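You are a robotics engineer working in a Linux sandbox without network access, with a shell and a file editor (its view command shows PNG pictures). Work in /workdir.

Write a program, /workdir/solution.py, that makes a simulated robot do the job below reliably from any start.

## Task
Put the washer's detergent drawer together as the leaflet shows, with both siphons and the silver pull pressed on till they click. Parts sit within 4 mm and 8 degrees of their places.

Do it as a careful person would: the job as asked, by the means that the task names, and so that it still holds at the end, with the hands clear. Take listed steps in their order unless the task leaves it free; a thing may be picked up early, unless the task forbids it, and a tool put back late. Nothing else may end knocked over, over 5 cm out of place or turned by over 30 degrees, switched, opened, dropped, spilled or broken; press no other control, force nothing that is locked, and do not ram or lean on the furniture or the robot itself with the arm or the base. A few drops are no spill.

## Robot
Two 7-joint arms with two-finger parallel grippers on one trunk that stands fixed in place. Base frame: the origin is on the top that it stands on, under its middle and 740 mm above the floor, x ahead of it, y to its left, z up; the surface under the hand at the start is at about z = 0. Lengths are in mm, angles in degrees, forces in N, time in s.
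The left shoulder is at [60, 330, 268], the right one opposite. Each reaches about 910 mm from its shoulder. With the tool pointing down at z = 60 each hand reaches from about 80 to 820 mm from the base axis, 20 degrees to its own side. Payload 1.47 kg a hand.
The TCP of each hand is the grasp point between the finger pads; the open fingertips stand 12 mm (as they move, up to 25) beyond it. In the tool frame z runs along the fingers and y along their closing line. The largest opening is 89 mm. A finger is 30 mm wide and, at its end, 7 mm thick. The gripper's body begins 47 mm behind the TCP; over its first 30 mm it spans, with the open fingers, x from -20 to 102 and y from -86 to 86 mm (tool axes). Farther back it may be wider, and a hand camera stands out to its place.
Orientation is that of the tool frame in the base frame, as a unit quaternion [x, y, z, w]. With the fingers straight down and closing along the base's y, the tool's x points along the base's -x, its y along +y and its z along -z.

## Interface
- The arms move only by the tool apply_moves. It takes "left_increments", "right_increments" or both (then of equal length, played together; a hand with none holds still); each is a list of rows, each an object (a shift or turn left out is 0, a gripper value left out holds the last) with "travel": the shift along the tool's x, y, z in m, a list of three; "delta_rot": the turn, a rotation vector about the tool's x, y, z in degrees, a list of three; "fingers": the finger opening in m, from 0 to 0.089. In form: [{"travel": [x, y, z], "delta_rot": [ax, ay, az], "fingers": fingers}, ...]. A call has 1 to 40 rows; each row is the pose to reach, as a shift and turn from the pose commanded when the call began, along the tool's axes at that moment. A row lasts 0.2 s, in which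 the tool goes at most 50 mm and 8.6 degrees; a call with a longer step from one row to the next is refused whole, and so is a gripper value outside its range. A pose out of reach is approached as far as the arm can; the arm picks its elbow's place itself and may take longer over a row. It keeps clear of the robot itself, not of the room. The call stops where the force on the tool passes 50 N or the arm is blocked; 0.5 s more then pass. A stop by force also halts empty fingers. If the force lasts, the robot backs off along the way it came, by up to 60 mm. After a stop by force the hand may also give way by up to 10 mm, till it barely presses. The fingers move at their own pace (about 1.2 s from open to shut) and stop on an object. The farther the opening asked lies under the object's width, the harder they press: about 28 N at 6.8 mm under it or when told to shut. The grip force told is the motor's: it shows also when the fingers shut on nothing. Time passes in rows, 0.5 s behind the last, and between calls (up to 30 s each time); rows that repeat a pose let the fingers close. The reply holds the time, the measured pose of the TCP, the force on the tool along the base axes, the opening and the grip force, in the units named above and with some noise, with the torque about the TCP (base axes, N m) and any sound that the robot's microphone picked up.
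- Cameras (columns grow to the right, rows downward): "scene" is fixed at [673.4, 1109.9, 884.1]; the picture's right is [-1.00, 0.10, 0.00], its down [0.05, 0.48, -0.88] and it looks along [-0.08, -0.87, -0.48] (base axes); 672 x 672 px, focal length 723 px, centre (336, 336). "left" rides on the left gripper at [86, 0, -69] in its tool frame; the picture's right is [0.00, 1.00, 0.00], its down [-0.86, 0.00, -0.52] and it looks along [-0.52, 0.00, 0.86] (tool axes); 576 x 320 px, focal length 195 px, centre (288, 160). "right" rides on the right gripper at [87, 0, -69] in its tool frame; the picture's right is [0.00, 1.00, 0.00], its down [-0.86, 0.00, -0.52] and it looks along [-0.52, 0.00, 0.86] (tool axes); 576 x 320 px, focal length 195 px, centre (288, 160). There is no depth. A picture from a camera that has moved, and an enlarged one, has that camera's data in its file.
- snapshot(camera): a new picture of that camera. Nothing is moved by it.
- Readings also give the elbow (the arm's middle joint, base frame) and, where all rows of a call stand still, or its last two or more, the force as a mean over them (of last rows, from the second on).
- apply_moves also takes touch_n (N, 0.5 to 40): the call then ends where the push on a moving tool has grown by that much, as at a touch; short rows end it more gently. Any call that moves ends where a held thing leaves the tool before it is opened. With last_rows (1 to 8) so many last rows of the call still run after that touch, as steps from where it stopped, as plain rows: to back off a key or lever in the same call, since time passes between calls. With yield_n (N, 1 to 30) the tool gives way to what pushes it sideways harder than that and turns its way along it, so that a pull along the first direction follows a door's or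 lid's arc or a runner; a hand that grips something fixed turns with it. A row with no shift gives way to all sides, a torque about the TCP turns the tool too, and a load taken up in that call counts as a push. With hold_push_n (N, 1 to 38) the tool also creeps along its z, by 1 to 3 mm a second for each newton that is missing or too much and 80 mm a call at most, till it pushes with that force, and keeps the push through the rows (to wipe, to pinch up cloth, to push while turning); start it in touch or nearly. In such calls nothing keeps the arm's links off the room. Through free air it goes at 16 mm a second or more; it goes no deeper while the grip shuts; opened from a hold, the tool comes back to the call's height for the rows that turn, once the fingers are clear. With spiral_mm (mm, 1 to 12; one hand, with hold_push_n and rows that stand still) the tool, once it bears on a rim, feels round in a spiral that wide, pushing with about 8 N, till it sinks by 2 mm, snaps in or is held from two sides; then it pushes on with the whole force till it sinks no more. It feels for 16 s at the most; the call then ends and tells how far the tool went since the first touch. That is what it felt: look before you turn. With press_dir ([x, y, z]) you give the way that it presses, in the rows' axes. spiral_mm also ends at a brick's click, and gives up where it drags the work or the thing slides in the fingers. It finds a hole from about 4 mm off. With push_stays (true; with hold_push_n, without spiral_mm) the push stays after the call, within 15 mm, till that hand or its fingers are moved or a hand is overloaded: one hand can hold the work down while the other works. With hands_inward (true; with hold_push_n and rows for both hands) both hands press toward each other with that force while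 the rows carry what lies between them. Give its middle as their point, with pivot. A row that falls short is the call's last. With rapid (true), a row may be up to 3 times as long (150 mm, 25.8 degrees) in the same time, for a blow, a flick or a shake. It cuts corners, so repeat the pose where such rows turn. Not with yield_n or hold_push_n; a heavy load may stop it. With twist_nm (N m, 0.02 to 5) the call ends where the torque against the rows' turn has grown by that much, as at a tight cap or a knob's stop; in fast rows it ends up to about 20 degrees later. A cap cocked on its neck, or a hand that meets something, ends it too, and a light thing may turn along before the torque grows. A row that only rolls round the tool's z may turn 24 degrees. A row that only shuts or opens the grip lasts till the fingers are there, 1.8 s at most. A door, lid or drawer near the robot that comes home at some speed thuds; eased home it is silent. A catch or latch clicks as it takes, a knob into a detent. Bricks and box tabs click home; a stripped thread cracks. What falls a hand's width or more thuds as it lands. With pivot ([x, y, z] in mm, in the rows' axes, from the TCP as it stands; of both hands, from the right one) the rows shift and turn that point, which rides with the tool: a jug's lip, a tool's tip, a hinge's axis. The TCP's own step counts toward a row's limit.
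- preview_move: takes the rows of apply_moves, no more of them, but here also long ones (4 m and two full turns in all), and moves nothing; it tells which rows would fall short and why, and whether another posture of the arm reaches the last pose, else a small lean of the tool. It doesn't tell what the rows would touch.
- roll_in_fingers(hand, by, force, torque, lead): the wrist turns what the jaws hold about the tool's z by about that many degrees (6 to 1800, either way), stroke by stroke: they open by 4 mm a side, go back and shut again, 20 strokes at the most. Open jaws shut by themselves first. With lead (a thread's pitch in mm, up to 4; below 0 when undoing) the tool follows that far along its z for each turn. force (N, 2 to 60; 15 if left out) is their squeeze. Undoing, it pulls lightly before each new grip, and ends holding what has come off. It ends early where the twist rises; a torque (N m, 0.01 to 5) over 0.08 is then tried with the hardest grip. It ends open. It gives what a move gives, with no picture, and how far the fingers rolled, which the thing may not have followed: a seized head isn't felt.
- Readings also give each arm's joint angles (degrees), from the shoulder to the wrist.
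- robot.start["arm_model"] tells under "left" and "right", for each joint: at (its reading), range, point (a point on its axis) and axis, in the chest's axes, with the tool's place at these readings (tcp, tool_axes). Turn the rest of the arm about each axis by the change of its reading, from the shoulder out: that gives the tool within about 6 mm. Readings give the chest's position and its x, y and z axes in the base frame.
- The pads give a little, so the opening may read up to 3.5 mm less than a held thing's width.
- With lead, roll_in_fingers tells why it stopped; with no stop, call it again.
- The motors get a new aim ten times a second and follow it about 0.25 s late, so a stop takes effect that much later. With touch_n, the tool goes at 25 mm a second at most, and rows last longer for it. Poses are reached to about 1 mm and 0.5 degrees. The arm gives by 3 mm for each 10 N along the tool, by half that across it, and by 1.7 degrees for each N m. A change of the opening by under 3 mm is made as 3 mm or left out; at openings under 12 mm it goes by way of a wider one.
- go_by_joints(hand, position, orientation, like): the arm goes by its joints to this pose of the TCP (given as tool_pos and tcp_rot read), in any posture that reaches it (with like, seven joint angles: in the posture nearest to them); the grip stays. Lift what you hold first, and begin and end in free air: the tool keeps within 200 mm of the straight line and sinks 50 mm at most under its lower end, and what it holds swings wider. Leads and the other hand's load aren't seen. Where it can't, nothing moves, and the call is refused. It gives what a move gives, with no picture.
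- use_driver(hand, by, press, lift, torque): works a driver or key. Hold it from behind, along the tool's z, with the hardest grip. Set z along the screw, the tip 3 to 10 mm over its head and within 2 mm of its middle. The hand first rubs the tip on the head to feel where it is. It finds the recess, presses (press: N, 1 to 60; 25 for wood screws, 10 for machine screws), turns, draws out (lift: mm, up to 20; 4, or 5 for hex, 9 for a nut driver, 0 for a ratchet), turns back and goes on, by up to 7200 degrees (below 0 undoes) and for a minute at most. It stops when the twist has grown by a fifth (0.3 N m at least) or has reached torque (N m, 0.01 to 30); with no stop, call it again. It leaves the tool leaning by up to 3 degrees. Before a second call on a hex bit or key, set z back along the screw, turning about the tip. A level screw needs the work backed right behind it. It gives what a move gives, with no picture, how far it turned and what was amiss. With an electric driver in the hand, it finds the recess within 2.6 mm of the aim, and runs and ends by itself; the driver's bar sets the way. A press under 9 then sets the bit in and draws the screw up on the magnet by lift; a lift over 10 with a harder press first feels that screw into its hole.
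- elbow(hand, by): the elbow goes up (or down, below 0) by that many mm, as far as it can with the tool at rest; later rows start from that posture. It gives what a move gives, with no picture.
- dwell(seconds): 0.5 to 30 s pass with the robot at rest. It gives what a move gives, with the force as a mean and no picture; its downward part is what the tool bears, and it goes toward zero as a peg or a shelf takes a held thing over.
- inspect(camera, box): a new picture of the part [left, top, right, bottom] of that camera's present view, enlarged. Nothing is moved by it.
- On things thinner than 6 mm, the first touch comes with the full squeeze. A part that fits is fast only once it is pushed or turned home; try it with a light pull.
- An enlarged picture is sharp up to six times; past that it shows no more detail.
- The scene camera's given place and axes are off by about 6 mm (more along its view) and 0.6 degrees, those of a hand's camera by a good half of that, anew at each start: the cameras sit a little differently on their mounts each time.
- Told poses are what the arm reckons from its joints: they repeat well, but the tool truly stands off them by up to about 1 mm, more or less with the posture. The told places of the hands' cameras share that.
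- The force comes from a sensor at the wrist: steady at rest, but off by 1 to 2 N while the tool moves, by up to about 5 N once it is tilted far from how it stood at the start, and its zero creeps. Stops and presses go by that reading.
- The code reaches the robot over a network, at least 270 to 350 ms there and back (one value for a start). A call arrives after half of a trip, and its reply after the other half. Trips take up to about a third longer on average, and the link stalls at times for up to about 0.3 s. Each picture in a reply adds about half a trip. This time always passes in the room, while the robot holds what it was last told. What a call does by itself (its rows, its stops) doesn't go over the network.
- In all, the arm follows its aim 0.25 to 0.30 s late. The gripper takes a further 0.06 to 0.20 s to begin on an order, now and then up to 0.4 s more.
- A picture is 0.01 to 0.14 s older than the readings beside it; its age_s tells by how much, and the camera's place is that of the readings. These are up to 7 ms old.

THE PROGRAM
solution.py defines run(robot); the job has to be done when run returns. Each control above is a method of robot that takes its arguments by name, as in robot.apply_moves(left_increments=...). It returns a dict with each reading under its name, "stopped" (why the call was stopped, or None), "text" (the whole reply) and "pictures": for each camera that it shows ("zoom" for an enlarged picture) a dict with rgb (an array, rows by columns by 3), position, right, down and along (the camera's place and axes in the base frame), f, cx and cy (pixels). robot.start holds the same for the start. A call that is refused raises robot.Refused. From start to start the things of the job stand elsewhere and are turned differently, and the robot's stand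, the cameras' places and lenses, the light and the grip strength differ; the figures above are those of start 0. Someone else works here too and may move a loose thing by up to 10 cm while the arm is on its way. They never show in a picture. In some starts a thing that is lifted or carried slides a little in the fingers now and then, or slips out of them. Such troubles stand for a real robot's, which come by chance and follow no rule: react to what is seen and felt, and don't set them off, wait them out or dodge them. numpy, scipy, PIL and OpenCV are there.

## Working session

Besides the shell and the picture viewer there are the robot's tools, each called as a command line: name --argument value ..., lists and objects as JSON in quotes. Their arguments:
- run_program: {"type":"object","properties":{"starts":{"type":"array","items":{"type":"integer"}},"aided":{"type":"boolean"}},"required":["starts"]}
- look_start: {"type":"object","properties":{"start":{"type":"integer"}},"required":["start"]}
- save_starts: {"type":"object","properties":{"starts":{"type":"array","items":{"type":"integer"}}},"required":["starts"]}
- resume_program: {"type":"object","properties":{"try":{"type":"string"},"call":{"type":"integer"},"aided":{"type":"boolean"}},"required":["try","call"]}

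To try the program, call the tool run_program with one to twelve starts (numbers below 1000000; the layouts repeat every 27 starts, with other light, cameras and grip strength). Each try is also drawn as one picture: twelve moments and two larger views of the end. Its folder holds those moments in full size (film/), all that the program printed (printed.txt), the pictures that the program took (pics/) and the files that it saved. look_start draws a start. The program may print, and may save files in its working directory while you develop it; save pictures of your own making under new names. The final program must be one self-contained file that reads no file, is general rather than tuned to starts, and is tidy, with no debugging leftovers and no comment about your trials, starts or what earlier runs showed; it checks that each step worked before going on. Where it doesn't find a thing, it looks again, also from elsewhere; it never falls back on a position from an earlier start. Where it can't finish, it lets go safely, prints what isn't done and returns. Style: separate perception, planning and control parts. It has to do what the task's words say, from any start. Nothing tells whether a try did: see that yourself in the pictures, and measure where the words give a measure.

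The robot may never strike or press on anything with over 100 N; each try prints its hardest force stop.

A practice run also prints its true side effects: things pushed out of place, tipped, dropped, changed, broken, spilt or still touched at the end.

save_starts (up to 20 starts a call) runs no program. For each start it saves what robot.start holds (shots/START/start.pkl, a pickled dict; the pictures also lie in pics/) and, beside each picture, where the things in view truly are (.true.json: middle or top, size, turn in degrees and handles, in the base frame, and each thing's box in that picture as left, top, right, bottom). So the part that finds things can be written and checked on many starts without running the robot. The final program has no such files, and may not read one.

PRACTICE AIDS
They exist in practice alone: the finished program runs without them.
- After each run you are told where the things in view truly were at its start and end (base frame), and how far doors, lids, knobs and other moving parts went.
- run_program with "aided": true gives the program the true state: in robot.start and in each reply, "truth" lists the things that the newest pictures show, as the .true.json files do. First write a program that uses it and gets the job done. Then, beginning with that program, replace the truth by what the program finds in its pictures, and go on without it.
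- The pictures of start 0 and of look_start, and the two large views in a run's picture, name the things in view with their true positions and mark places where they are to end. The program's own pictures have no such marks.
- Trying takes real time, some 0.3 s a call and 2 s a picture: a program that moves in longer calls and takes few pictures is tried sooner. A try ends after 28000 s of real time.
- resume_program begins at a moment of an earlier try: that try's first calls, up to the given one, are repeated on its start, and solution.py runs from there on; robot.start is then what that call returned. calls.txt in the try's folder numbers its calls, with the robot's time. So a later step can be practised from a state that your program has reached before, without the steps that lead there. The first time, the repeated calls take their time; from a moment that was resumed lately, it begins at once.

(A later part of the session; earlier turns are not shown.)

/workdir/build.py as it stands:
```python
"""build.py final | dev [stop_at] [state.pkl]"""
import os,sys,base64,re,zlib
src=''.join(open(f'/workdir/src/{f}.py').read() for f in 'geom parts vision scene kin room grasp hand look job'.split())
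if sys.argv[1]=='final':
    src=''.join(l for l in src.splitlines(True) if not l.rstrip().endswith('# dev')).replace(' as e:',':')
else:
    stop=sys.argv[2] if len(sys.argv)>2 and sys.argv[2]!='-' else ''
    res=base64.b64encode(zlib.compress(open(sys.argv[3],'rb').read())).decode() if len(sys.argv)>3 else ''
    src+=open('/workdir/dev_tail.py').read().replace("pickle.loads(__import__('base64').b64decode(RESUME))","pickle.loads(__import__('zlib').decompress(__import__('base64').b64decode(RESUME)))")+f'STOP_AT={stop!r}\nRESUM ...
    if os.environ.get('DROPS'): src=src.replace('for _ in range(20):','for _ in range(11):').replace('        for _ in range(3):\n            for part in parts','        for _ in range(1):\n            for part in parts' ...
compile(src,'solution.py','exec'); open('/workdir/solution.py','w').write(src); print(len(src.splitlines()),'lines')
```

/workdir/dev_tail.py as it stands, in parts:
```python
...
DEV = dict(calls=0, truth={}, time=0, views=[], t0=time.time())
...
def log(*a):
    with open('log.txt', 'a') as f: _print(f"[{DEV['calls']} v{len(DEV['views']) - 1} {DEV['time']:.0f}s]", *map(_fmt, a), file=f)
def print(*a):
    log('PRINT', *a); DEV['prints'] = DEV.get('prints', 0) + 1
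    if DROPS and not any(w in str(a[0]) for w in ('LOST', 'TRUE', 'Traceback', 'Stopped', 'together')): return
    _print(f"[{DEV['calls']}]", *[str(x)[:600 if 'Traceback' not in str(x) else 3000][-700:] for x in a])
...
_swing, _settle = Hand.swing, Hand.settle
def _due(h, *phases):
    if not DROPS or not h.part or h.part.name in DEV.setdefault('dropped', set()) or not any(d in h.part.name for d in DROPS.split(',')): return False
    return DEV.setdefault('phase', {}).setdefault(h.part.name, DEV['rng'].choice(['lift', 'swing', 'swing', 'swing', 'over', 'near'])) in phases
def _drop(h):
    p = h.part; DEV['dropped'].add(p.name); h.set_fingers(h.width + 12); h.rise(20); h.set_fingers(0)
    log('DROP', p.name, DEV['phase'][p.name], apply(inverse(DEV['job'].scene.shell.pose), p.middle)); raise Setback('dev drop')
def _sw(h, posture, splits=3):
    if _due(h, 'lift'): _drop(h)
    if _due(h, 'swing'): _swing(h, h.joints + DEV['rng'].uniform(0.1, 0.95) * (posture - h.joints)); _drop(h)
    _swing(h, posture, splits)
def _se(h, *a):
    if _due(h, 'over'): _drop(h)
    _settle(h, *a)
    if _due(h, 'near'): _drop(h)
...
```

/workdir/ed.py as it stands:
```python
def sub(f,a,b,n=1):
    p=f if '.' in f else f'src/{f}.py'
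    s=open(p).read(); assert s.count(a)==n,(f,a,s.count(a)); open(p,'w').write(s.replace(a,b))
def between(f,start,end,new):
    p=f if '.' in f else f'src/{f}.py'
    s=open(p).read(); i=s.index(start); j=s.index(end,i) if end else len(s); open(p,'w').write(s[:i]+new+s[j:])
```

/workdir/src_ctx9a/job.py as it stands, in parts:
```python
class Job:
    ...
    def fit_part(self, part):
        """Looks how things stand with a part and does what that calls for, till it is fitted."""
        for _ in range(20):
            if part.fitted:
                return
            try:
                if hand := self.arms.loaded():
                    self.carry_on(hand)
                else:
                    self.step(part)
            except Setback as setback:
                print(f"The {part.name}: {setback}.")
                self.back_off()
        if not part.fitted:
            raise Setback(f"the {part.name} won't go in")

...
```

```bash
cd /workdir && python - <<'E'
import glob,re
for r in sorted(glob.glob('runs/0[12]*_start*/log.txt')):
    t=open(r).read()
    seq={}
    for m in re.finditer(r"PRINT The ([a-z ]+): (.*)|CHECK ([a-z ]+) True|FINAL ([a-z ]+) True",t):
        if m[1]:
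            k='S' if 'to be seen' in m[2] else 'H' if 'taken hold' in m[2] else '.'
            seq.setdefault(m[1],[]).append(k)
        elif (n:=m[3] or m[4]) in seq and seq[n][-1]!='+': seq[n].append('+')
    out={k:''.join(v) for k,v in seq.items() if set(v)&set('SH')}
    if out: print(r[5:-8],out)
E
for r in runs/025_start*; do echo $r $(grep -cE "off posture" $r/log.txt) $(grep -c refused $r/log.txt) $(grep -E "DRAG|SPIRAL|NEAR|SHIFT" $r/log.txt | cut -c1-110 | tr '\n' ';'); done; grep -E "plan|PRINT" runs/025_start51/log.txt runs/025_start105/log.txt | tail -8 | cut -c1-220
```

```text
017_start17 {'dark sieve': '.HHHHHHHHHHHH'}
017_start20 {'blue siphon': 'H+'}
017_start9 {'teal flap': '.HHHHHHHHHHHHH'}
018_start19 {'silver pull': 'SSHS.SSSSS.S'}
018_start20 {'dark sieve': '.SSH.H..HHHHHHHH'}
019_start10 {'slotted cover': '.HHHHHHHH', 'front panel': '.HHHHHHHH', 'silver pull': '.HHHHHHHH'}
019_start24 {'silver pull': '..SSS.'}
019_start4 {'release catch': '.HHHHHHHH', 'dark sieve': '.HHHHHHHH', 'silver pull': '.HHHHHHHH'}
019_start5 {'orange flap': '.HHHHHHHH', 'dark sieve': '.SSSSSSSS'}
019_start7 {'pink siphon': '.HHHHHHHH', 'release catch': '.HHHHHHHH', 'orange flap': '..H', 'silver pull': '.HHHHHHHH'}
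024_start40 {'blue siphon': '..HHHHHHHHHHHHHHHHHH'}
025_start47 {'silver pull': '.HSSSSSSHHHHHSSSHHHH'}
runs/025_start105 1 0 [60 v23 171s] NEAR LEAFLET go_by_joints right 12.62 [ 12.9 36.8 -33.9 85.5 15.4 78. -22.9];[469 v165 887s] DRAG [ -9.01 -33.82 0. ] [-0.5 -0.14 -2.95 0.38 -0.28 0.12] [-0.1 0.3 0.6];
runs/025_start110 0 0
runs/025_start118 0 0
runs/025_start128 1 1 [616 v214 1355s] SHIFT detergent drawer shell [537.00 -265.00 20.00] [537.00 -258.00 20.00];[617 v214 1355s] SPIRAL -2.03 None [ 0.22 -1.38 2.03 -1.54 -0.83 3.43];
runs/025_start40 1 0
runs/025_start47 2 0
runs/025_start51 0 0 [24 v8 66s] NEAR LEAFLET go_by_joints right 2.61 [ 3.4 7.6 13.4 122.6 -2.2 49.5 -161.7];[461 v156 892s] DRAG [ -0.41 -35. 0. ] [-0.27 0.73 -2.23 -0.04 -0.11 -0.02] [ 0.2 -0.3 0.7];
runs/025_start87 0 0
runs/025_start98 0 0
runs/025_start105/log.txt:[341 v121 653s] plan left to seat cost 2.5 grip 0.0 w6 pick tilt 1 camup False open 22 c1.0 | place tilt 0 open 22 drop 0 c1.4
runs/025_start105/log.txt:[374 v134 703s] plan left to seat cost 3.2 grip 0.1 w50 pick tilt 8 camup False open 66 c1.3 | place tilt 8 open 66 drop 0 c1.5
runs/025_start105/log.txt:[411 v147 771s] plan right to seat cost 3.1 grip 0.0 w14 pick tilt 0 camup True open 30 c1.9 | place tilt 0 open 30 drop 0 c1.3
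runs/025_start105/log.txt:[482 v170 908s] plan right PASS cost 24.4 grip 8.2 w22 pick tilt 37 open 28 c3.2 skims False
runs/025_start105/log.txt:[489 v171 933s] PRINT The silver pull: the lift was stopped in row 6 (right hand): the held thing left the tool; the commanded pose is now the measured one.
runs/025_start105/log.txt:[501 v176 948s] plan right PASS cost 24.2 grip 8.2 w22 pick tilt 34 open 32 c3.1 skims False
runs/025_start105/log.txt:[563 v192 1102s] PRINT The drawer is put together.
runs/025_start105/log.txt:[563 v192 1102s] PRINT TRUE worst 1.5 mm silver pull, 1 deg; off: [] real 1890s
```

```bash
cd /workdir && awk -F'[][ ]' '$2>=520' runs/025_start40/log.txt | grep -v recheck | cut -c1-200 | head -60; echo; awk -F'[][ ]' '$2>=470' runs/025_start118/log.txt | grep -v recheck | cut -c1-200 | head -60
```

```text
[520 v175 1013s] lead 13.76 False [-0.5 0.4 -0.3] [ 0.3 0.57 -13.76 0.19 -0.15 0.07]
[521 v175 1017s] in 0.95 True [-0.3 0.1 0.3] [-0.59 -0.19 -0.95 -0.38 -0.08 -0.1 ]
[524 v176 1021s] follow shell 0.72 [-1.17 0.25 0.04 -0.01 -0. 0.3 ] |T d=[-0.5 1.1 0.5] tilt 0/0 dyaw -0.2
[525 v177 1021s] glance front panel 0.73 [-0.11 0.65 -0.45 0.79 1.99 -0.3 ] |T d=[-0.4 1. 0.8] tilt 2/2 dyaw -0.5
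[525 v177 1021s] CHECK front panel True [1.11 0.22 2.16]
[525 v177 1021s] CHECKPOINT silver pull real 1824s
[533 v180 1030s] find silver pull 38 0.72 [2.38 2.38 2.38 2.38] |T d=[0.2 0.8 0.5] tilt 1/0 dyaw -0.2
[535 v182 1030s] plan right to seat cost 5.1 grip 0.1 w32 pick tilt 1 camup False open 48 c0.9 | place tilt 2 open 48 drop 0 c4.1
[539 v183 1039s] in view 132.00
[539 v183 1039s] confirm silver pull 0.76 [-0.2 0.45 0.19 -0.52 -0.15 0. ] |T d=[-0. 1.3 0.7] tilt 1/0 dyaw -0.2
[539 v183 1039s] settled 0 [0. 0.49 0.93]
[540 v183 1042s] down [ 0.45 0.55 0.33 0.04 -0.24 -0. ]
[541 v183 1044s] shut 32.00 [-0.4 0.9 0.9]
[543 v184 1046s] held 0.72 32.00 [ 0.09 0.1 0.07 0.06 -0. -0.01] |T d=[-0.3 1.6 1.2] tilt 1/0 dyaw -0.2
[546 v185 1051s] held 0.76 32.00 [ 0. -0.36 0.04 0.1 0.22 0.15] |T d=[-0.1 2.1 1. ] tilt 2/3 dyaw -0.5
[547 v186 1051s] follow shell 0.66 [ 0.18 0.01 0.01 -0. -0. -0.07] |T d=[-0.3 1.1 0.5] tilt 0/0 dyaw -0.2
[547 v186 1051s] follow front panel 0.30 [ 0.72 0.16 0. -0. 0. -0.07] |T d=[0.5 1. 0.8] tilt 2/2 dyaw -0.6
[547 v186 1051s] PRINT The silver pull: the front panel has moved.
[554 v189 1061s] find shell 130 0.67 [1.97 1.97 1.17 1.11] |T d=[-0. -0.5 -0. ] tilt 0/0 dyaw -0.3
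[563 v194 1078s] find front panel 38 0.71 [2.41 2.41 2.41 2.41] |T d=[0.1 0.9 0.8] tilt 1/2 dyaw -0.1
[563 v194 1078s] mark front panel [13.33 10.56]
[566 v197 1078s] held 0.81 32.00 [-1.34 0.8 -0.16 0.15 0.99 0.48] |T d=[-0.9 0.4 1.5] tilt 1/1 dyaw -0.2
[569 v198 1090s] held 0.80 32.00 [-0.01 0.3 0.22 0.31 0.19 0.29] |T d=[0.9 1.9 0.2] tilt 1/2 dyaw -0.2
[570 v199 1090s] follow shell 0.66 [-0.18 1.41 0.02 -0. 0. 0.06] |T d=[-0.2 0.9 0. ] tilt 0/0 dyaw -0.2
[570 v199 1090s] follow front panel 0.62 [ 0.87 -0.5 0.04 0. 0.02 -0.24] |T d=[0.8 2. 0.8] tilt 1/2 dyaw -0.3
[571 v199 1093s] settled 1 [0.25 0.14 0.59]
[572 v200 1093s] held 0.77 32.00 [ 0.07 -0.09 -0.06 0.11 0.1 0.17] |T d=[0.5 1.4 0.4] tilt 1/2 dyaw -0.2
[573 v201 1093s] follow shell 0.64 [-0.35 0.12 0.06 0. 0. -0. ] |T d=[-0.5 1. 0.1] tilt 0/0 dyaw -0.2
[573 v201 1093s] follow front panel 0.68 [-0.14 -0.3 -0.07 0.01 -0.01 0.13] |T d=[0.3 1.8 0.8] tilt 1/2 dyaw -0.2
[574 v201 1096s] settled 1 [0.1 0.17 0.26]
[575 v201 1099s] lead 16.40 False [-0.5 0.6 0.2] [ -0.33 0.07 -16.4 0.06 -0.03 0.03]
[576 v201 1103s] in 1.11 False [-1.5 0.4 3.6] [-0.69 -0.39 -1.11 0.14 -0.11 0.03]
[581 v202 1111s] glance silver pull 0.79 [ 0.29 0.57 3.31 -0.48 0.04 0.19] |T d=[-0.1 2.7 3. ] tilt 1/2 dyaw 0.0
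[583 v202 1115s] settled 2 [0.57 0.48 0.48]
[584 v202 1119s] touch 1.39 [-0.8 0.7 1.3]
[585 v202 1120s] press 1.29 [-1.7 0.3 3.6]
[586 v202 1122s] press 1.09 [-3.8 -1.1 8.1]
[587 v202 1123s] SOUND heard snap
[587 v202 1123s] press 0.29 [-4.1 -0.9 9.7]
[589 v203 1125s] follow shell 0.66 [ 0.76 -0.04 0.1 -0.01 0. 0.16] |T d=[-0.8 1. 0.2] tilt 0/0 dyaw -0.0
[589 v203 1125s] follow front panel 0.64 [ 0.06 -0.21 0.03 0. 0. -0.02] |T d=[0.1 0.9 1. ] tilt 1/2 dyaw -0.0
[590 v204 1125s] glance silver pull 0.81 [-0.06 0.7 2.54 -0.95 0.11 0.02] |T d=[0.4 2. 3.3] tilt 2/2 dyaw -0.0
[590 v204 1125s] CHECK silver pull True [0.88 2.53 0.96]
[600 v208 1142s] find shell 20 0.66 [1.90 1.90 1.02 1.01] |T d=[-1. 0.9 -0. ] tilt 0/0 dyaw -0.1
[600 v208 1142s] FINAL pink siphon True 0.72 [1.01 -0.61 1.00]
[600 v208 1142s] FINAL blue siphon True 0.67 [1.27 -0.39 2.54]
[600 v208 1142s] FINAL release catch True 0.68 [0.71 -0.14 1.48]
[600 v208 1142s] FINAL orange flap True 0.72 [0.53 -0.76 1.29]
[600 v208 1142s] FINAL teal flap True 0.63 [1.12 -0.82 1.27]
[600 v208 1142s] FINAL dark sieve True 0.66 [0.31 -0.97 0.37]
[600 v208 1142s] FINAL slotted cover True 0.65 [0.24 0.18 0.08]
[600 v208 1142s] FINAL gel cup True 0.66 [0.44 0.68 1.26]
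[600 v208 1142s] FINAL front panel True 0.65 [1.94 0.39 1.49]
[600 v208 1142s] FINAL silver pull True 0.75 [0.62 0.61 3.05]
[602 v208 1150s] PRINT The drawer is put together.
[602 v208 1150s] PRINT TRUE worst 1.4 mm silver pull, 2 deg; off: [] real 1992s
[602 v208 1150s] END real 1992s

[474 v165 930s] in view 107.00
[474 v165 930s] confirm silver pull 0.65 [-0.85 -0.76 0.2 -0.12 -0.08 -0.07] |T d=[-1.4 -0.4 0.5] tilt 1/0 dyaw -0.6
[475 v165 933s] settled 1 [0.08 0.59 0.04]
[476 v165 936s] down [-0.25 0.39 -0.16 -0.31 0.21 -0.16]
[477 v165 938s] shut 32.00 [-0.3 0.4 0.1]
[479 v166 940s] held 0.63 32.00 [-0.05 -0.26 0.1 0.08 -0.16 -0.3 ] |T d=[-1.2 -0. 0.1] tilt 1/0 dyaw -0.2
[482 v167 946s] held 0.74 32.00 [ 0.54 0.32 -0.89 0.05 -0.06 0.16] |T d=[ 0.2 -1.9 1. ] tilt 1/1 dyaw -0.5
[483 v168 946s] follow shell 0.74 [-0.24 -0.05 0.15 -0.01 0. 0.07] |T d=[ 0.1 -1.6 0.6] tilt 0/0 dyaw -0.4
[483 v168 946s] follow front panel 0.63 [ 0.17 0.46 0.03 0. 0. -0.02] |T d=[ 0.2 -0.7 0.6] tilt 0/0 dyaw -0.3
[485 v168 951s] settled 2 [0.26 0.37 0.56]
[486 v169 951s] held 0.75 32.00 [ 0.79 0.35 -0.25 -0. -0.15 0.23] |T d=[-0.1 -1.8 1.3] tilt 0/1 dyaw -0.3
[487 v170 951s] follow shell 0.74 [-0.32 0.38 0.08 -0. 0. 0. ] |T d=[-0.3 -1.2 0.7] tilt 0/0 dyaw -0.4
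[487 v170 951s] follow front panel 0.68 [ 0.02 0.03 -0.05 0.01 0. -0.19] |T d=[-0.1 -0.3 0.6] tilt 0/0 dyaw -0.5
[488 v170 954s] settled 1 [0.23 0.16 0.74]
[489 v170 958s] lead 15.27 False [-0.1 0.6 -0.3] [ -0.36 0.01 -15.27 -0.08 -0.39 -0.16]
[490 v170 961s] in 0.77 False [-0.4 0.3 2.6] [-0.49 0.28 -0.77 -0.17 -0.29 -0.31]
[495 v171 969s] glance silver pull 0.78 [-0.11 0.94 2.15 -0.02 -0.15 0.33] |T d=[-0.4 0.4 1.7] tilt 0/1 dyaw -0.2
[496 v171 971s] settled 1 [0.09 0.13 0.19]
[497 v171 975s] touch 1.46 [-0.4 0.2 1.1]
[498 v171 977s] press 1.06 [-0.3 0.3 2.6]
[499 v171 978s] press 1.16 [-0.2 0.6 6.1]
[500 v171 980s] SOUND heard snap
[500 v171 980s] press -0.14 [-3.1 2.3 8.7]
[502 v172 982s] follow shell 0.67 [ 0.69 -0.12 -0.01 -0. -0. -0.04] |T d=[ 0.4 -1.4 0.7] tilt 0/0 dyaw -0.5
[502 v172 982s] follow front panel 0.41 [ 0.49 -0.02 0.04 0. 0. -0.17] |T d=[ 0.1 -0.6 0.6] tilt 0/2 dyaw -0.7
[503 v173 982s] glance silver pull 0.71 [ 0.1 0.02 -1.7 0.2 0.02 -0.08] |T d=[-1. -0.8 -1.1] tilt 0/2 dyaw -0.8
[503 v173 982s] CHECK silver pull True [0.11 -1.69 0.21]
[513 v177 999s] find shell 20 0.69 [1.94 1.94 0.64 0.64] |T d=[ 0.1 -1.7 0. ] tilt 0/0 dyaw -0.5
[513 v177 999s] FINAL pink siphon True 0.71 [0.40 -0.33 0.96]
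[513 v177 999s] FINAL blue siphon True 0.72 [0.58 0.62 1.07]
[513 v177 999s] FINAL release catch True 0.68 [0.74 0.28 1.63]
[513 v177 999s] FINAL orange flap True 0.74 [0.65 0.62 0.47]
[513 v177 999s] FINAL teal flap True 0.72 [0.72 0.77 0.58]
[513 v177 999s] FINAL dark sieve True 0.64 [1.11 -0.07 1.12]
[513 v177 999s] FINAL slotted cover True 0.67 [1.17 1.55 1.32]
[513 v177 999s] FINAL gel cup True 0.63 [0.90 0.52 0.86]
[513 v177 999s] FINAL front panel True 0.65 [1.25 0.61 0.66]
[513 v177 999s] FINAL silver pull True 0.73 [0.40 -0.66 1.46]
[514 v177 1007s] PRINT The drawer is put together.
[514 v177 1007s] PRINT TRUE worst 3.2 mm silver pull, 2 deg; off: [] real 1753s
[514 v177 1007s] END real 1753s
```

```bash
cd /workdir && grep -hE "off posture|refused" runs/025_start*/log.txt | cut -c1-330; awk -F'[][ ]' '$2>=560' runs/025_start128/log.txt | grep -v recheck | cut -c1-200 | head -50; awk -F'[][ ]' '$2<=30' runs/025_start51/log.txt | cut -c1-200 | head
```

```text
[342 v121 658s] off posture [ 15.6 -2. -2.9 140.1 0.6 42.5 12.4] [ -1.16 -2.17 13.97 140.32 1.38 42.15 12. ]
[151 v53 402s] refused it found no way there; nothing moved [ 6.9 61.5 7.2 42.9 -2.8 67.1 -0.2] [ 3.09 63.83 3.08 37.52 4.62 74.98 93. ]
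[643 v222 1401s] off posture [ 93.1 0.9 -49.8 124.9 -20.3 76.7 141.8] [118.64 1.76 -75.58 125.09 -19.49 76.19 141. ]
[450 v154 889s] off posture [ 7.9 -2. 8. 140.3 0.9 41.5 -20.5] [ -7.89 -2. 23.83 140.13 1.38 41.69 -21. ]
[1156 v480 2481s] off posture [ 45.9 0.5 -42. 112.8 1.9 65.9 -87.1] [ 61.96 0.73 -58.11 112.72 2.11 66.1 -87. ]
[1585 v686 3465s] off posture [ 42.5 0.5 -38.5 112.9 1.6 66. -86.6] [ 61.96 0.73 -58.11 112.72 2.11 66.1 -87. ]
[560 v195 1215s] follow shell 0.75 [ 0.37 -0.2 0.03 -0.02 0. -0.03] |T d=[-1.4 -1. -0.4] tilt 0/0 dyaw 0.4
[563 v195 1224s] settled 3 [0.74 0.1 2.39]
[564 v196 1224s] held 0.71 14.00 [ 0.62 -0.73 5.63 0.24 0.35 -0.01] |T d=[-1.1 -0.9 -0.3] tilt 0/1 dyaw 0.4
[565 v197 1224s] follow shell 0.72 [-0.02 -0.08 -0.04 -0.02 0.01 0.03] |T d=[-1.4 -1.1 -0.4] tilt 0/0 dyaw 0.5
[569 v197 1234s] settled 4 [0.28 0.11 0.89]
[570 v198 1234s] held 0.69 14.00 [ 0.03 0.2 -0.12 0.38 -0.04 0.27] |T d=[-1.2 -0.9 0.4] tilt 0/0 dyaw -0.7
[571 v199 1234s] follow shell 0.75 [-1.2 -0. -0. -0.02 0.01 0.09] |T d=[-0.6 -0.1 -0.4] tilt 0/0 dyaw 0.6
[577 v199 1248s] settled 5 [0.46 0.92 0.32]
[578 v200 1248s] held 0.70 14.00 [-0.26 0.16 0. 0.3 -0.21 0.15] |T d=[-0.9 -0.4 -0.3] tilt 0/0 dyaw -0.2
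[579 v201 1248s] follow shell 0.73 [-0.84 -0.1 0.03 -0.01 0.01 0.07] |T d=[-0.4 -0.2 -0.4] tilt 0/0 dyaw -0.4
[580 v201 1251s] settled 1 [0.29 0.27 0.9 ]
[581 v201 1254s] lead 13.44 False [-0.2 -0.5 -1.5] [ -0.13 -0.28 -13.44 -0.32 -0.03 -0.05]
[582 v201 1258s] in 0.79 False [-0.7 -0.1 0.4] [-0.64 0.33 -0.79 0.08 0.06 -0.05]
[585 v202 1262s] follow shell 0.73 [-0.14 -0.1 0.05 -0.01 0. 0.06] |T d=[-0.6 -0.3 -0.3] tilt 0/0 dyaw -0.3
[586 v203 1262s] glance front panel 0.77 [ 0.4 0.02 2.12 -0.32 1.03 -0.1 ] |T d=[-1.5 0.4 1.6] tilt 1/2 dyaw -0.4
[586 v203 1262s] CHECK front panel True [1.05 2.06 1.08]
[586 v203 1262s] CHECKPOINT silver pull real 2095s
[594 v206 1278s] find silver pull 38 0.73 [2.19 2.13 2.13 2.12] |T d=[ 0.2 -1.4 1. ] tilt 10/9 dyaw 0.3
[596 v208 1278s] plan right to seat cost 20.5 grip 2.1 w32 pick tilt 40 camup True open 48 c5.3 | place tilt 45 open 48 drop 0 c4.1
[600 v209 1303s] in view 99.00
[600 v209 1303s] confirm silver pull 0.78 [ 0.48 0.39 -0.02 0.14 -0.05 0.32] |T d=[ 0.7 -1. 0.9] tilt 10/9 dyaw 0.6
[600 v209 1303s] settled 0 [0.31 0.51 0.26]
[601 v209 1308s] down [-0.47 -0.35 -0.25 -0.11 0.08 -0.07]
[602 v209 1310s] shut 32.40 [-0.8 -0.6 -0.7]
[604 v210 1312s] held 0.79 32.40 [-1.29 -0.91 2.35 -0.19 0.23 0.11] |T d=[ 0.8 -1.4 -1.1] tilt 10/9 dyaw 0.1
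[609 v211 1324s] held 0.72 32.40 [-0.14 0.46 -0.18 -0.14 0.01 0.18] |T d=[ 0.4 -0.2 -1.9] tilt 1/2 dyaw -0.5
[610 v212 1324s] follow shell 0.65 [-0.11 0.93 0.04 0. 0. -0.18] |T d=[-0.7 0.6 -0.3] tilt 0/0 dyaw -0.5
[610 v212 1324s] follow front panel 0.58 [ 0.85 0.03 -0.01 0. 0. 0.28] |T d=[-0.8 1. 1.6] tilt 1/2 dyaw -0.3
[612 v212 1330s] settled 2 [0.23 0.49 1.02]
[613 v213 1330s] held 0.80 32.40 [-0.03 0.02 0.34 -0.21 0.16 0.17] |T d=[ 0.5 -1.4 -2.1] tilt 2/3 dyaw -0.1
[614 v214 1330s] follow shell 0.63 [-0.05 -0.2 0.05 -0. 0. 0. ] |T d=[-0.7 0.4 -0.3] tilt 0/0 dyaw -0.5
[614 v214 1330s] follow front panel 0.69 [ 0.37 0.01 -0.02 0. 0.01 -0.06] |T d=[-0.4 0.9 1.6] tilt 1/2 dyaw -0.3
[614 v214 1330s] settled 0 [0.29 0.25 0.58]
[615 v214 1334s] lead 16.30 False [-0.3 -0.7 -1.4] [ -0.45 -0.22 -16.3 0.02 -0.4 -0.26]
[616 v214 1337s] in 6.92 True [-0.4 -0.6 -1. ] [-1.34 -0.51 -6.92 -0.35 -0.25 -0.32]
[616 v214 1355s] SHIFT detergent drawer shell [537.00 -265.00 20.00] [537.00 -258.00 20.00]
[617 v214 1355s] SPIRAL -2.03 None [ 0.22 -1.38 2.03 -1.54 -0.83 3.43]
[624 v215 1366s] glance silver pull 0.73 [-1.25 0.41 -1.39 1.36 0.87 -1.6 ] |T d=[-1.2 -1.7 -1. ] tilt 2/2 dyaw 1.0
[625 v215 1369s] settled 1 [0.3 0.36 0.04]
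[626 v215 1372s] touch -0.94 [-0.6 -0.4 0.1]
[627 v215 1374s] press -1.04 [-0.3 -0.6 2.2]
[628 v215 1375s] press -1.74 [-1. -0.6 5.7]
[629 v215 1377s] SOUND heard snap
[629 v215 1377s] press -2.14 [-3.9 -0.2 8.6]
[631 v216 1379s] follow shell 0.34 [ 0.55 2.46 0.07 0.01 -0. -0.41] |T d=[-0.2 -4.1 -0.2] tilt 0/0 dyaw 2.1
[631 v216 1379s] CHECK silver pull False [0.00 0.00 0.00]
[638 v219 1389s] find silver pull 38 0.78 [2.50 2.50 2.50 2.50] |T d=[-0.8 -1.7 -1.5] tilt 3/2 dyaw 0.2
[643 v222 1401s] off posture [ 93.1 0.9 -49.8 124.9 -20.3 76.7 141.8] [118.64 1.76 -75.58 125.09 -19.49 76.19 141. ]
[646 v224 1405s] find shell 130 0.69 [2.05 1.35 1.16 1.11] |T d=[-0.8 -1. -0. ] tilt 0/0 dyaw 0.1
[651 v227 1413s] glance silver pull 0.79 [-0.28 0.31 -1.09 0.36 -0.6 0.05] |T d=[-1.2 -1.5 -2.6] tilt 2/2 dyaw 0.3
[19 v7 37s] find insert board 550 0.36 [1.57 1.47 1.47 1.44] |T d=[ 5.6 -0.1 0. ] tilt 0/0 dyaw -0.2
[19 v7 37s] find panel board 550 0.48 [1.91 1.74 1.42 1.34] |T d=[ 5.8 -2.3 0. ] tilt 0/0 dyaw 0.1
[19 v7 37s] find shell 550 0.32 [1.51 1.07 0.99 0.97] |T d=[ 8.5 -0.8 0. ] tilt 0/0 dyaw 0.8
[19 v7 37s] find leaflet 550 0.50 [1.51 1.03 0.95 0.89] |T d=[11.5 -2.9 -0.7] tilt 0/0 dyaw 0.6
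[24 v8 66s] NEAR LEAFLET go_by_joints right 2.61 [ 3.4 7.6 13.4 122.6 -2.2 49.5 -161.7]
[30 v11 76s] calibrate right [0.63 0.68 0.67 0.70] [-0.91 2.93 3.65 -0.4 -0.19 0.11] |T d=[0.4 1.1 0. ] tilt 0/0 dyaw 0.2
```

```bash
cd /workdir && python - <<'E'
exec(open('ed.py').read())
sub('job','''        for _ in range(20):
            if part.fitted:
                return
''','''        setbacks = collections.Counter()
        for _ in range(20):
            if part.fitted or 6 in setbacks.values():
                break
''')
sub('job','''                print(f"The {part.name}: {setback}.")
''','''                print(f"The {part.name}: {setback}.")
                setbacks[str(setback)] += 1
''')
sub('dev_tail.py',"    if _due(h, 'swing'): _swing(","    if _due(h, 'swing') and DEV['rng'].random() < 0.4: _swing(")
sub('dev_tail.py',"    if _due(h, 'over'): _drop(h)","    if _due(h, 'over', 'swing'): _drop(h)")
sub('build.py',"src=src.replace('for _ in range(20):','for _ in range(11):')","src=src.replace('for _ in range(20):','for _ in range(11):').replace('or 6 in setbacks','or 3 in setbacks')")
E
cp -r src src_ctx9b; DROPS=' ' SEED=1 python build.py dev; free -m | head -2; df -h /workdir | tail -1; du -sh runs
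```

```text
2561 lines
               total        used        free      shared  buff/cache   available
Mem:            3984         391        2977          13         866        3593
/dev/vda        252G   11G   71G  14% /
9.1G	runs
```

run_program --starts '[27,29,32,33,36,41,44,46]' --aided true

```text
start 27: the program ran to its end; ended at 2029 s after 1076 calls; force stops 0; side effects: none; picture: runs/026_start27/film.png
truly, at the start (base frame, mm): detergent drawer shell middle [566.0, 53.0, 20.0], turned -104.0 degrees; teal flap middle [616.0, -166.0, 35.0], turned 86.0 degrees; dark sieve middle [608.0, -266.0, 35.0], turned 86.0 degrees; orange flap middle [615.0, 245.0, 35.0], turned 90.0 degrees; gel cup middle [528.0, 301.0, 32.0], turned 2.0 degrees; slotted cover middle [406.0, 353.0, 22.0], turned 49.0 degrees; release catch middle [535.0, 230.0, 32.0], turned -110.0 degrees; drawer front panel middle [438.0, -204.0, 43.0], turned 86.0 degrees; blue siphon middle [577.0, 240.0, 18.0], turned -152.0 degrees; pink siphon middle [614.0, 349.0, 20.0], turned 79.0 degrees; silver drawer pull middle [667.0, -334.0, 17.0], turned 139.0 degrees; detergent drawer leaflet middle [230.0, -41.0, 133.0], turned 102.0 degrees; insert board middle [530.0, 295.0, 11.0], turned 90.0 degrees
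truly, at the end (base frame, mm): detergent drawer shell middle [567.0, 53.0, 20.0], turned -103.0 degrees; teal flap middle [581.0, 101.0, 31.0], turned -103.0 degrees; dark sieve middle [647.0, 85.0, 31.0], turned -103.0 degrees; orange flap middle [528.0, 0.0, 31.0], turned 76.0 degrees; gel cup middle [522.0, 116.0, 28.0], turned -104.0 degrees; slotted cover middle [508.0, 58.0, 44.0], turned 76.0 degrees; release catch middle [589.0, 38.0, 28.0], turned 76.0 degrees; drawer front panel middle [451.0, 81.0, 36.0], turned -103.0 degrees; blue siphon middle [641.0, 25.0, 32.0], turned -75.0 degrees; pink siphon middle [606.0, -18.0, 32.0], turned -94.0 degrees; silver drawer pull middle [442.0, 83.0, 60.0], turned -103.0 degrees
[1076] The drawer is put together.
[1076] TRUE worst 2.0 mm silver pull, 2 deg; off: [] real 2205s

start 29: the program ran to its end; ended at 2244 s after 1153 calls; force stops 0; side effects: dd catch on the floor; picture: runs/026_start29/film.png
truly, at the start (base frame, mm): detergent drawer shell middle [547.0, 29.0, 20.0], turned 109.0 degrees; teal flap middle [605.0, -170.0, 35.0], turned 90.0 degrees; dark sieve middle [605.0, -270.0, 35.0], turned 90.0 degrees; orange flap middle [615.0, 245.0, 35.0], turned 90.0 degrees; gel cup middle [445.0, 245.0, 32.0], turned 90.0 degrees; slotted cover middle [415.0, 353.0, 24.0], turned -43.0 degrees; release catch middle [699.0, 355.0, 7.0], turned -77.0 degrees; drawer front panel middle [530.0, -221.0, 43.0], turned 91.0 degrees; blue siphon middle [538.0, 279.0, 18.0], turned -112.0 degrees; pink siphon middle [519.0, 212.0, 19.0], turned -169.0 degrees; silver drawer pull middle [675.0, -265.0, 16.0], turned -95.0 degrees; insert board middle [530.0, 295.0, 11.0], turned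 90.0 degrees; detergent drawer leaflet middle [218.0, 24.0, 133.0], turned 92.0 degrees
truly, at the end (base frame, mm): detergent drawer shell middle [547.0, 27.0, 20.0], turned 109.0 degrees; teal flap middle [561.0, -20.0, 31.0], turned 109.0 degrees; dark sieve middle [497.0, -43.0, 31.0], turned 109.0 degrees; orange flap middle [552.0, 92.0, 31.0], turned -71.0 degrees; gel cup middle [618.0, -1.0, 28.0], turned 109.0 degrees; slotted cover middle [599.0, 56.0, 44.0], turned 109.0 degrees; drawer front panel middle [659.0, 66.0, 36.0], turned 109.0 degrees; blue siphon middle [470.0, 12.0, 32.0], turned 161.0 degrees; pink siphon middle [475.0, 67.0, 32.0], turned -28.0 degrees; silver drawer pull middle [668.0, 69.0, 60.0], turned 109.0 degrees; insert board middle [530.0, 296.0, 11.0], turned 90.0 degrees
[519] LOST release catch [373.0, 1141.0, -733.0]
[1153] TRUE worst 1356.0 mm release catch, 87 deg; off: ['release catch'] real 2416s

start 32: the program ran to its end; ended at 1467 s after 790 calls; force stops 0; side effects: none; picture: runs/026_start32/film.png
truly, at the start (base frame, mm): detergent drawer shell middle [559.0, -57.0, 20.0], turned -85.0 degrees; teal flap middle [606.0, -248.0, 35.0], turned 93.0 degrees; dark sieve middle [612.0, -348.0, 35.0], turned 93.0 degrees; orange flap middle [615.0, 145.0, 35.0], turned 90.0 degrees; gel cup middle [445.0, 145.0, 32.0], turned 90.0 degrees; slotted cover middle [575.0, 216.0, 19.0], turned -91.0 degrees; release catch middle [572.0, 120.0, 32.0], turned -93.0 degrees; drawer front panel middle [435.0, -308.0, 43.0], turned 93.0 degrees; blue siphon middle [662.0, 204.0, 16.0], turned -79.0 degrees; pink siphon middle [691.0, 166.0, 12.0], turned 9.0 degrees; silver drawer pull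 middle [510.0, -281.0, 19.0], turned -22.0 degrees; insert board middle [530.0, 195.0, 11.0], turned 90.0 degrees; panel board middle [534.0, -303.0, 11.0], turned 93.0 degrees; detergent drawer leaflet middle [210.0, -3.0, 133.0], turned 84.0 degrees
truly, at the end (base frame, mm): detergent drawer shell middle [562.0, -57.0, 20.0], turned -85.0 degrees; teal flap middle [560.0, -7.0, 31.0], turned 95.0 degrees; dark sieve middle [628.0, -2.0, 31.0], turned -85.0 degrees; orange flap middle [543.0, -120.0, 31.0], turned 95.0 degrees; gel cup middle [500.0, -12.0, 28.0], turned 95.0 degrees; slotted cover middle [506.0, -73.0, 44.0], turned -85.0 degrees; release catch middle [588.0, -66.0, 28.0], turned -85.0 degrees; drawer front panel middle [443.0, -67.0, 36.0], turned -85.0 degrees; blue siphon middle [641.0, -61.0, 32.0], turned -154.0 degrees; pink siphon middle [622.0, -113.0, 32.0], turned -61.0 degrees; silver drawer pull middle [434.0, -68.0, 60.0], turned -85.0 degrees; panel board middle [534.0, -303.0, 11.0], turned 93.0 degrees
[790] The drawer is put together.
[790] TRUE worst 1.6 mm silver pull, 2 deg; off: [] real 1608s

start 33: the program ran to its end; ended at 3349 s after 1734 calls; force stops 0; side effects: dd panel on the floor; picture: runs/026_start33/film.png
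truly, at the start (base frame, mm): detergent drawer shell middle [555.0, -35.0, 20.0], turned 91.0 degrees; teal flap middle [596.0, -265.0, 35.0], turned 90.0 degrees; dark sieve middle [596.0, -365.0, 35.0], turned 90.0 degrees; orange flap middle [615.0, 145.0, 35.0], turned 90.0 degrees; gel cup middle [445.0, 145.0, 32.0], turned 90.0 degrees; slotted cover middle [418.0, 245.0, 25.0], turned -11.0 degrees; release catch middle [639.0, 167.0, 32.0], turned -93.0 degrees; drawer front panel middle [396.0, -438.0, 35.0], turned 154.0 degrees; blue siphon middle [549.0, 198.0, 18.0], turned -142.0 degrees; pink siphon middle [589.0, 250.0, 20.0], turned 69.0 degrees; silver drawer pull middle [674.0, -338.0, 16.0], turned -95.0 degrees; insert board middle [530.0, 195.0, 11.0], turned 90.0 degrees; detergent drawer leaflet middle [216.0, 51.0, 133.0], turned 89.0 degrees
truly, at the end (base frame, mm): detergent drawer shell middle [557.0, -33.0, 20.0], turned 91.0 degrees; teal flap middle [555.0, -83.0, 31.0], turned -89.0 degrees; dark sieve middle [487.0, -85.0, 31.0], turned -89.0 degrees; orange flap middle [581.0, 27.0, 31.0], turned -89.0 degrees; gel cup middle [616.0, -83.0, 28.0], turned 90.0 degrees; slotted cover middle [614.0, -23.0, 44.0], turned -89.0 degrees; release catch middle [531.0, -23.0, 28.0], turned 91.0 degrees; drawer front panel middle [1427.0, -277.0, -729.0], turned 47.0 degrees; blue siphon middle [478.0, -25.0, 32.0], turned 37.0 degrees; pink siphon middle [501.0, 26.0, 32.0], turned -62.0 degrees; silver drawer pull middle [537.0, 199.0, 24.0], turned -79.0 degrees; panel board middle [519.0, -315.0, 11.0], turned 90.0 degrees
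[1068] LOST front panel [1427.0, -277.0, -729.0]
[1709] LOST silver pull [319.0, 479.0, 340.0]
[1734] TRUE worst 1100.6 mm front panel, 170 deg; off: ['front panel', 'silver pull'] real 3811s

start 36: the program ran to its end; ended at 1994 s after 1068 calls; force stops 0; side effects: none; picture: runs/026_start36/film.png
truly, at the start (base frame, mm): detergent drawer shell middle [568.0, -64.0, 20.0], turned 164.0 degrees; teal flap middle [605.0, -270.0, 35.0], turned 90.0 degrees; dark sieve middle [605.0, -370.0, 35.0], turned 90.0 degrees; orange flap middle [615.0, 145.0, 35.0], turned 90.0 degrees; gel cup middle [445.0, 145.0, 32.0], turned 90.0 degrees; slotted cover middle [437.0, 240.0, 27.0], turned 18.0 degrees; release catch middle [690.0, 323.0, 7.0], turned 126.0 degrees; drawer front panel middle [388.0, -434.0, 35.0], turned 134.0 degrees; blue siphon middle [612.0, 215.0, 18.0], turned -149.0 degrees; pink siphon middle [577.0, 148.0, 20.0], turned 61.0 degrees; silver drawer pull middle [544.0, -288.0, 19.0], turned -91.0 degrees; panel board middle [530.0, -320.0, 11.0], turned 90.0 degrees; detergent drawer leaflet middle [201.0, -40.0, 133.0], turned 78.0 degrees; insert board middle [530.0, 195.0, 11.0], turned 90.0 degrees
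truly, at the end (base frame, mm): detergent drawer shell middle [572.0, -67.0, 20.0], turned 164.0 degrees; teal flap middle [619.0, -81.0, 31.0], turned -15.0 degrees; dark sieve middle [601.0, -147.0, 31.0], turned 164.0 degrees; orange flap middle [521.0, -26.0, 31.0], turned -16.0 degrees; gel cup middle [636.0, -24.0, 28.0], turned -14.0 degrees; slotted cover middle [578.0, -8.0, 44.0], turned 164.0 degrees; release catch middle [556.0, -88.0, 28.0], turned 164.0 degrees; drawer front panel middle [604.0, 48.0, 36.0], turned 164.0 degrees; blue siphon middle [542.0, -139.0, 32.0], turned 129.0 degrees; pink siphon middle [500.0, -103.0, 32.0], turned -113.0 degrees; silver drawer pull middle [529.0, 168.0, 19.0], turned -151.0 degrees; detergent drawer leaflet middle [201.0, -40.0, 133.0], turned 78.0 degrees; panel board middle [530.0, -320.0, 11.0], turned 90.0 degrees
[1046] LOST silver pull [607.0, 56.0, 109.0]
[1068] TRUE worst 143.3 mm silver pull, 45 deg; off: ['silver pull'] real 2264s

start 41: the program ran to its end; ended at 3456 s after 1840 calls; force stops 0; side effects: dd panel on the floor; picture: runs/026_start41/film.png
truly, at the start (base frame, mm): detergent drawer shell middle [537.0, 95.0, 20.0], turned 89.0 degrees; teal flap middle [620.0, -118.0, 35.0], turned 93.0 degrees; dark sieve middle [626.0, -218.0, 35.0], turned 93.0 degrees; orange flap middle [615.0, 295.0, 35.0], turned 90.0 degrees; gel cup middle [445.0, 295.0, 32.0], turned 90.0 degrees; slotted cover middle [415.0, 388.0, 24.0], turned -118.0 degrees; release catch middle [502.0, 302.0, 32.0], turned 139.0 degrees; drawer front panel middle [563.0, -114.0, 43.0], turned -70.0 degrees; blue siphon middle [650.0, 234.0, 15.0], turned -97.0 degrees; pink siphon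 middle [561.0, 269.0, 20.0], turned -56.0 degrees; silver drawer pull middle [565.0, -267.0, 19.0], turned 44.0 degrees; detergent drawer leaflet middle [230.0, 2.0, 133.0], turned 73.0 degrees; panel board middle [548.0, -172.0, 11.0], turned 93.0 degrees; insert board middle [530.0, 345.0, 11.0], turned 90.0 degrees
truly, at the end (base frame, mm): detergent drawer shell middle [539.0, 95.0, 20.0], turned 89.0 degrees; teal flap middle [537.0, 44.0, 31.0], turned 89.0 degrees; dark sieve middle [468.0, 46.0, 31.0], turned 89.0 degrees; orange flap middle [566.0, 154.0, 31.0], turned 88.0 degrees; gel cup middle [597.0, 44.0, 28.0], turned 89.0 degrees; slotted cover middle [598.0, 103.0, 44.0], turned -91.0 degrees; release catch middle [515.0, 105.0, 28.0], turned 89.0 degrees; blue siphon middle [462.0, 106.0, 32.0], turned 68.0 degrees; pink siphon middle [486.0, 156.0, 32.0], turned -97.0 degrees; silver drawer pull middle [548.0, -173.0, 19.0], turned -179.0 degrees; detergent drawer leaflet middle [231.0, 2.0, 133.0], turned 73.0 degrees; insert board middle [530.0, 345.0, 11.0], turned 90.0 degrees
[1142] LOST front panel [700.0, -38.0, -729.0]
[1815] LOST silver pull [649.0, -93.0, 257.0]
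[1840] TRUE worst 777.3 mm front panel, 92 deg; off: ['front panel', 'silver pull'] real 3929s

start 44: the program ran to its end; ended at 1991 s after 1028 calls; force stops 0; side effects: none; picture: runs/026_start44/film.png
truly, at the start (base frame, mm): detergent drawer shell middle [512.0, 27.0, 20.0], turned 94.0 degrees; teal flap middle [555.0, -170.0, 35.0], turned 90.0 degrees; dark sieve middle [555.0, -270.0, 35.0], turned 90.0 degrees; orange flap middle [566.0, 241.0, 35.0], turned 90.0 degrees; gel cup middle [455.0, 216.0, 32.0], turned 62.0 degrees; slotted cover middle [491.0, 319.0, 19.0], turned -4.0 degrees; release catch middle [541.0, 314.0, 32.0], turned -77.0 degrees; drawer front panel middle [423.0, -261.0, 43.0], turned 88.0 degrees; blue siphon middle [597.0, 266.0, 18.0], turned 73.0 degrees; pink siphon middle [612.0, 354.0, 18.0], turned -89.0 degrees; silver drawer pull middle [637.0, -227.0, 10.0], turned 72.0 degrees; insert board middle [481.0, 291.0, 11.0], turned 90.0 degrees
truly, at the end (base frame, mm): detergent drawer shell middle [516.0, 26.0, 20.0], turned 94.0 degrees; teal flap middle [518.0, -24.0, 31.0], turned -86.0 degrees; dark sieve middle [450.0, -29.0, 31.0], turned -86.0 degrees; orange flap middle [536.0, 88.0, 31.0], turned 94.0 degrees; gel cup middle [578.0, -21.0, 28.0], turned 94.0 degrees; slotted cover middle [574.0, 40.0, 44.0], turned -86.0 degrees; release catch middle [490.0, 34.0, 28.0], turned -83.0 degrees; drawer front panel middle [635.0, 35.0, 36.0], turned 94.0 degrees; blue siphon middle [438.0, 30.0, 32.0], turned 57.0 degrees; pink siphon middle [457.0, 82.0, 32.0], turned 58.0 degrees; silver drawer pull middle [645.0, 35.0, 60.0], turned 94.0 degrees; panel board middle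 [479.0, -220.0, 11.0], turned 90.0 degrees; insert board middle [481.0, 291.0, 11.0], turned 90.0 degrees; detergent drawer leaflet middle [173.0, -46.0, 133.0], turned 92.0 degrees
[1028] The drawer is put together.
[1028] TRUE worst 2.4 mm silver pull, 3 deg; off: [] real 2076s

start 46: the program ran to its end; ended at 1738 s after 907 calls; force stops 0; side effects: none; picture: runs/026_start46/film.png
truly, at the start (base frame, mm): detergent drawer shell middle [569.0, 144.0, 20.0], turned 78.0 degrees; teal flap middle [602.0, -65.0, 35.0], turned 90.0 degrees; dark sieve middle [601.0, -165.0, 35.0], turned 90.0 degrees; orange flap middle [596.0, 344.0, 35.0], turned 88.0 degrees; gel cup middle [441.0, 335.0, 32.0], turned 122.0 degrees; slotted cover middle [432.0, 437.0, 27.0], turned 60.0 degrees; release catch middle [610.0, 426.0, 32.0], turned -125.0 degrees; drawer front panel middle [428.0, -114.0, 43.0], turned 90.0 degrees; blue siphon middle [516.0, 391.0, 18.0], turned 32.0 degrees; pink siphon middle [557.0, 331.0, 20.0], turned 117.0 degrees; silver drawer pull middle [682.0, -56.0, 16.0], turned -102.0 degrees; detergent drawer leaflet middle [205.0, 40.0, 133.0], turned 85.0 degrees; insert board middle [514.0, 397.0, 11.0], turned 88.0 degrees; panel board middle [527.0, -115.0, 11.0], turned 90.0 degrees
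truly, at the end (base frame, mm): detergent drawer shell middle [569.0, 143.0, 20.0], turned 78.0 degrees; teal flap middle [557.0, 95.0, 31.0], turned 78.0 degrees; dark sieve middle [490.0, 109.0, 31.0], turned -102.0 degrees; orange flap middle [606.0, 196.0, 31.0], turned 78.0 degrees; gel cup middle [616.0, 83.0, 28.0], turned 78.0 degrees; slotted cover middle [628.0, 142.0, 44.0], turned 78.0 degrees; release catch middle [547.0, 158.0, 28.0], turned -102.0 degrees; drawer front panel middle [686.0, 119.0, 36.0], turned 78.0 degrees; blue siphon middle [495.0, 169.0, 32.0], turned -92.0 degrees; pink siphon middle [527.0, 213.0, 32.0], turned -102.0 degrees; silver drawer pull middle [695.0, 117.0, 60.0], turned 78.0 degrees; insert board middle [514.0, 398.0, 11.0], turned 87.0 degrees
[907] The drawer is put together.
[907] TRUE worst 1.9 mm silver pull, 2 deg; off: [] real 1954s
```

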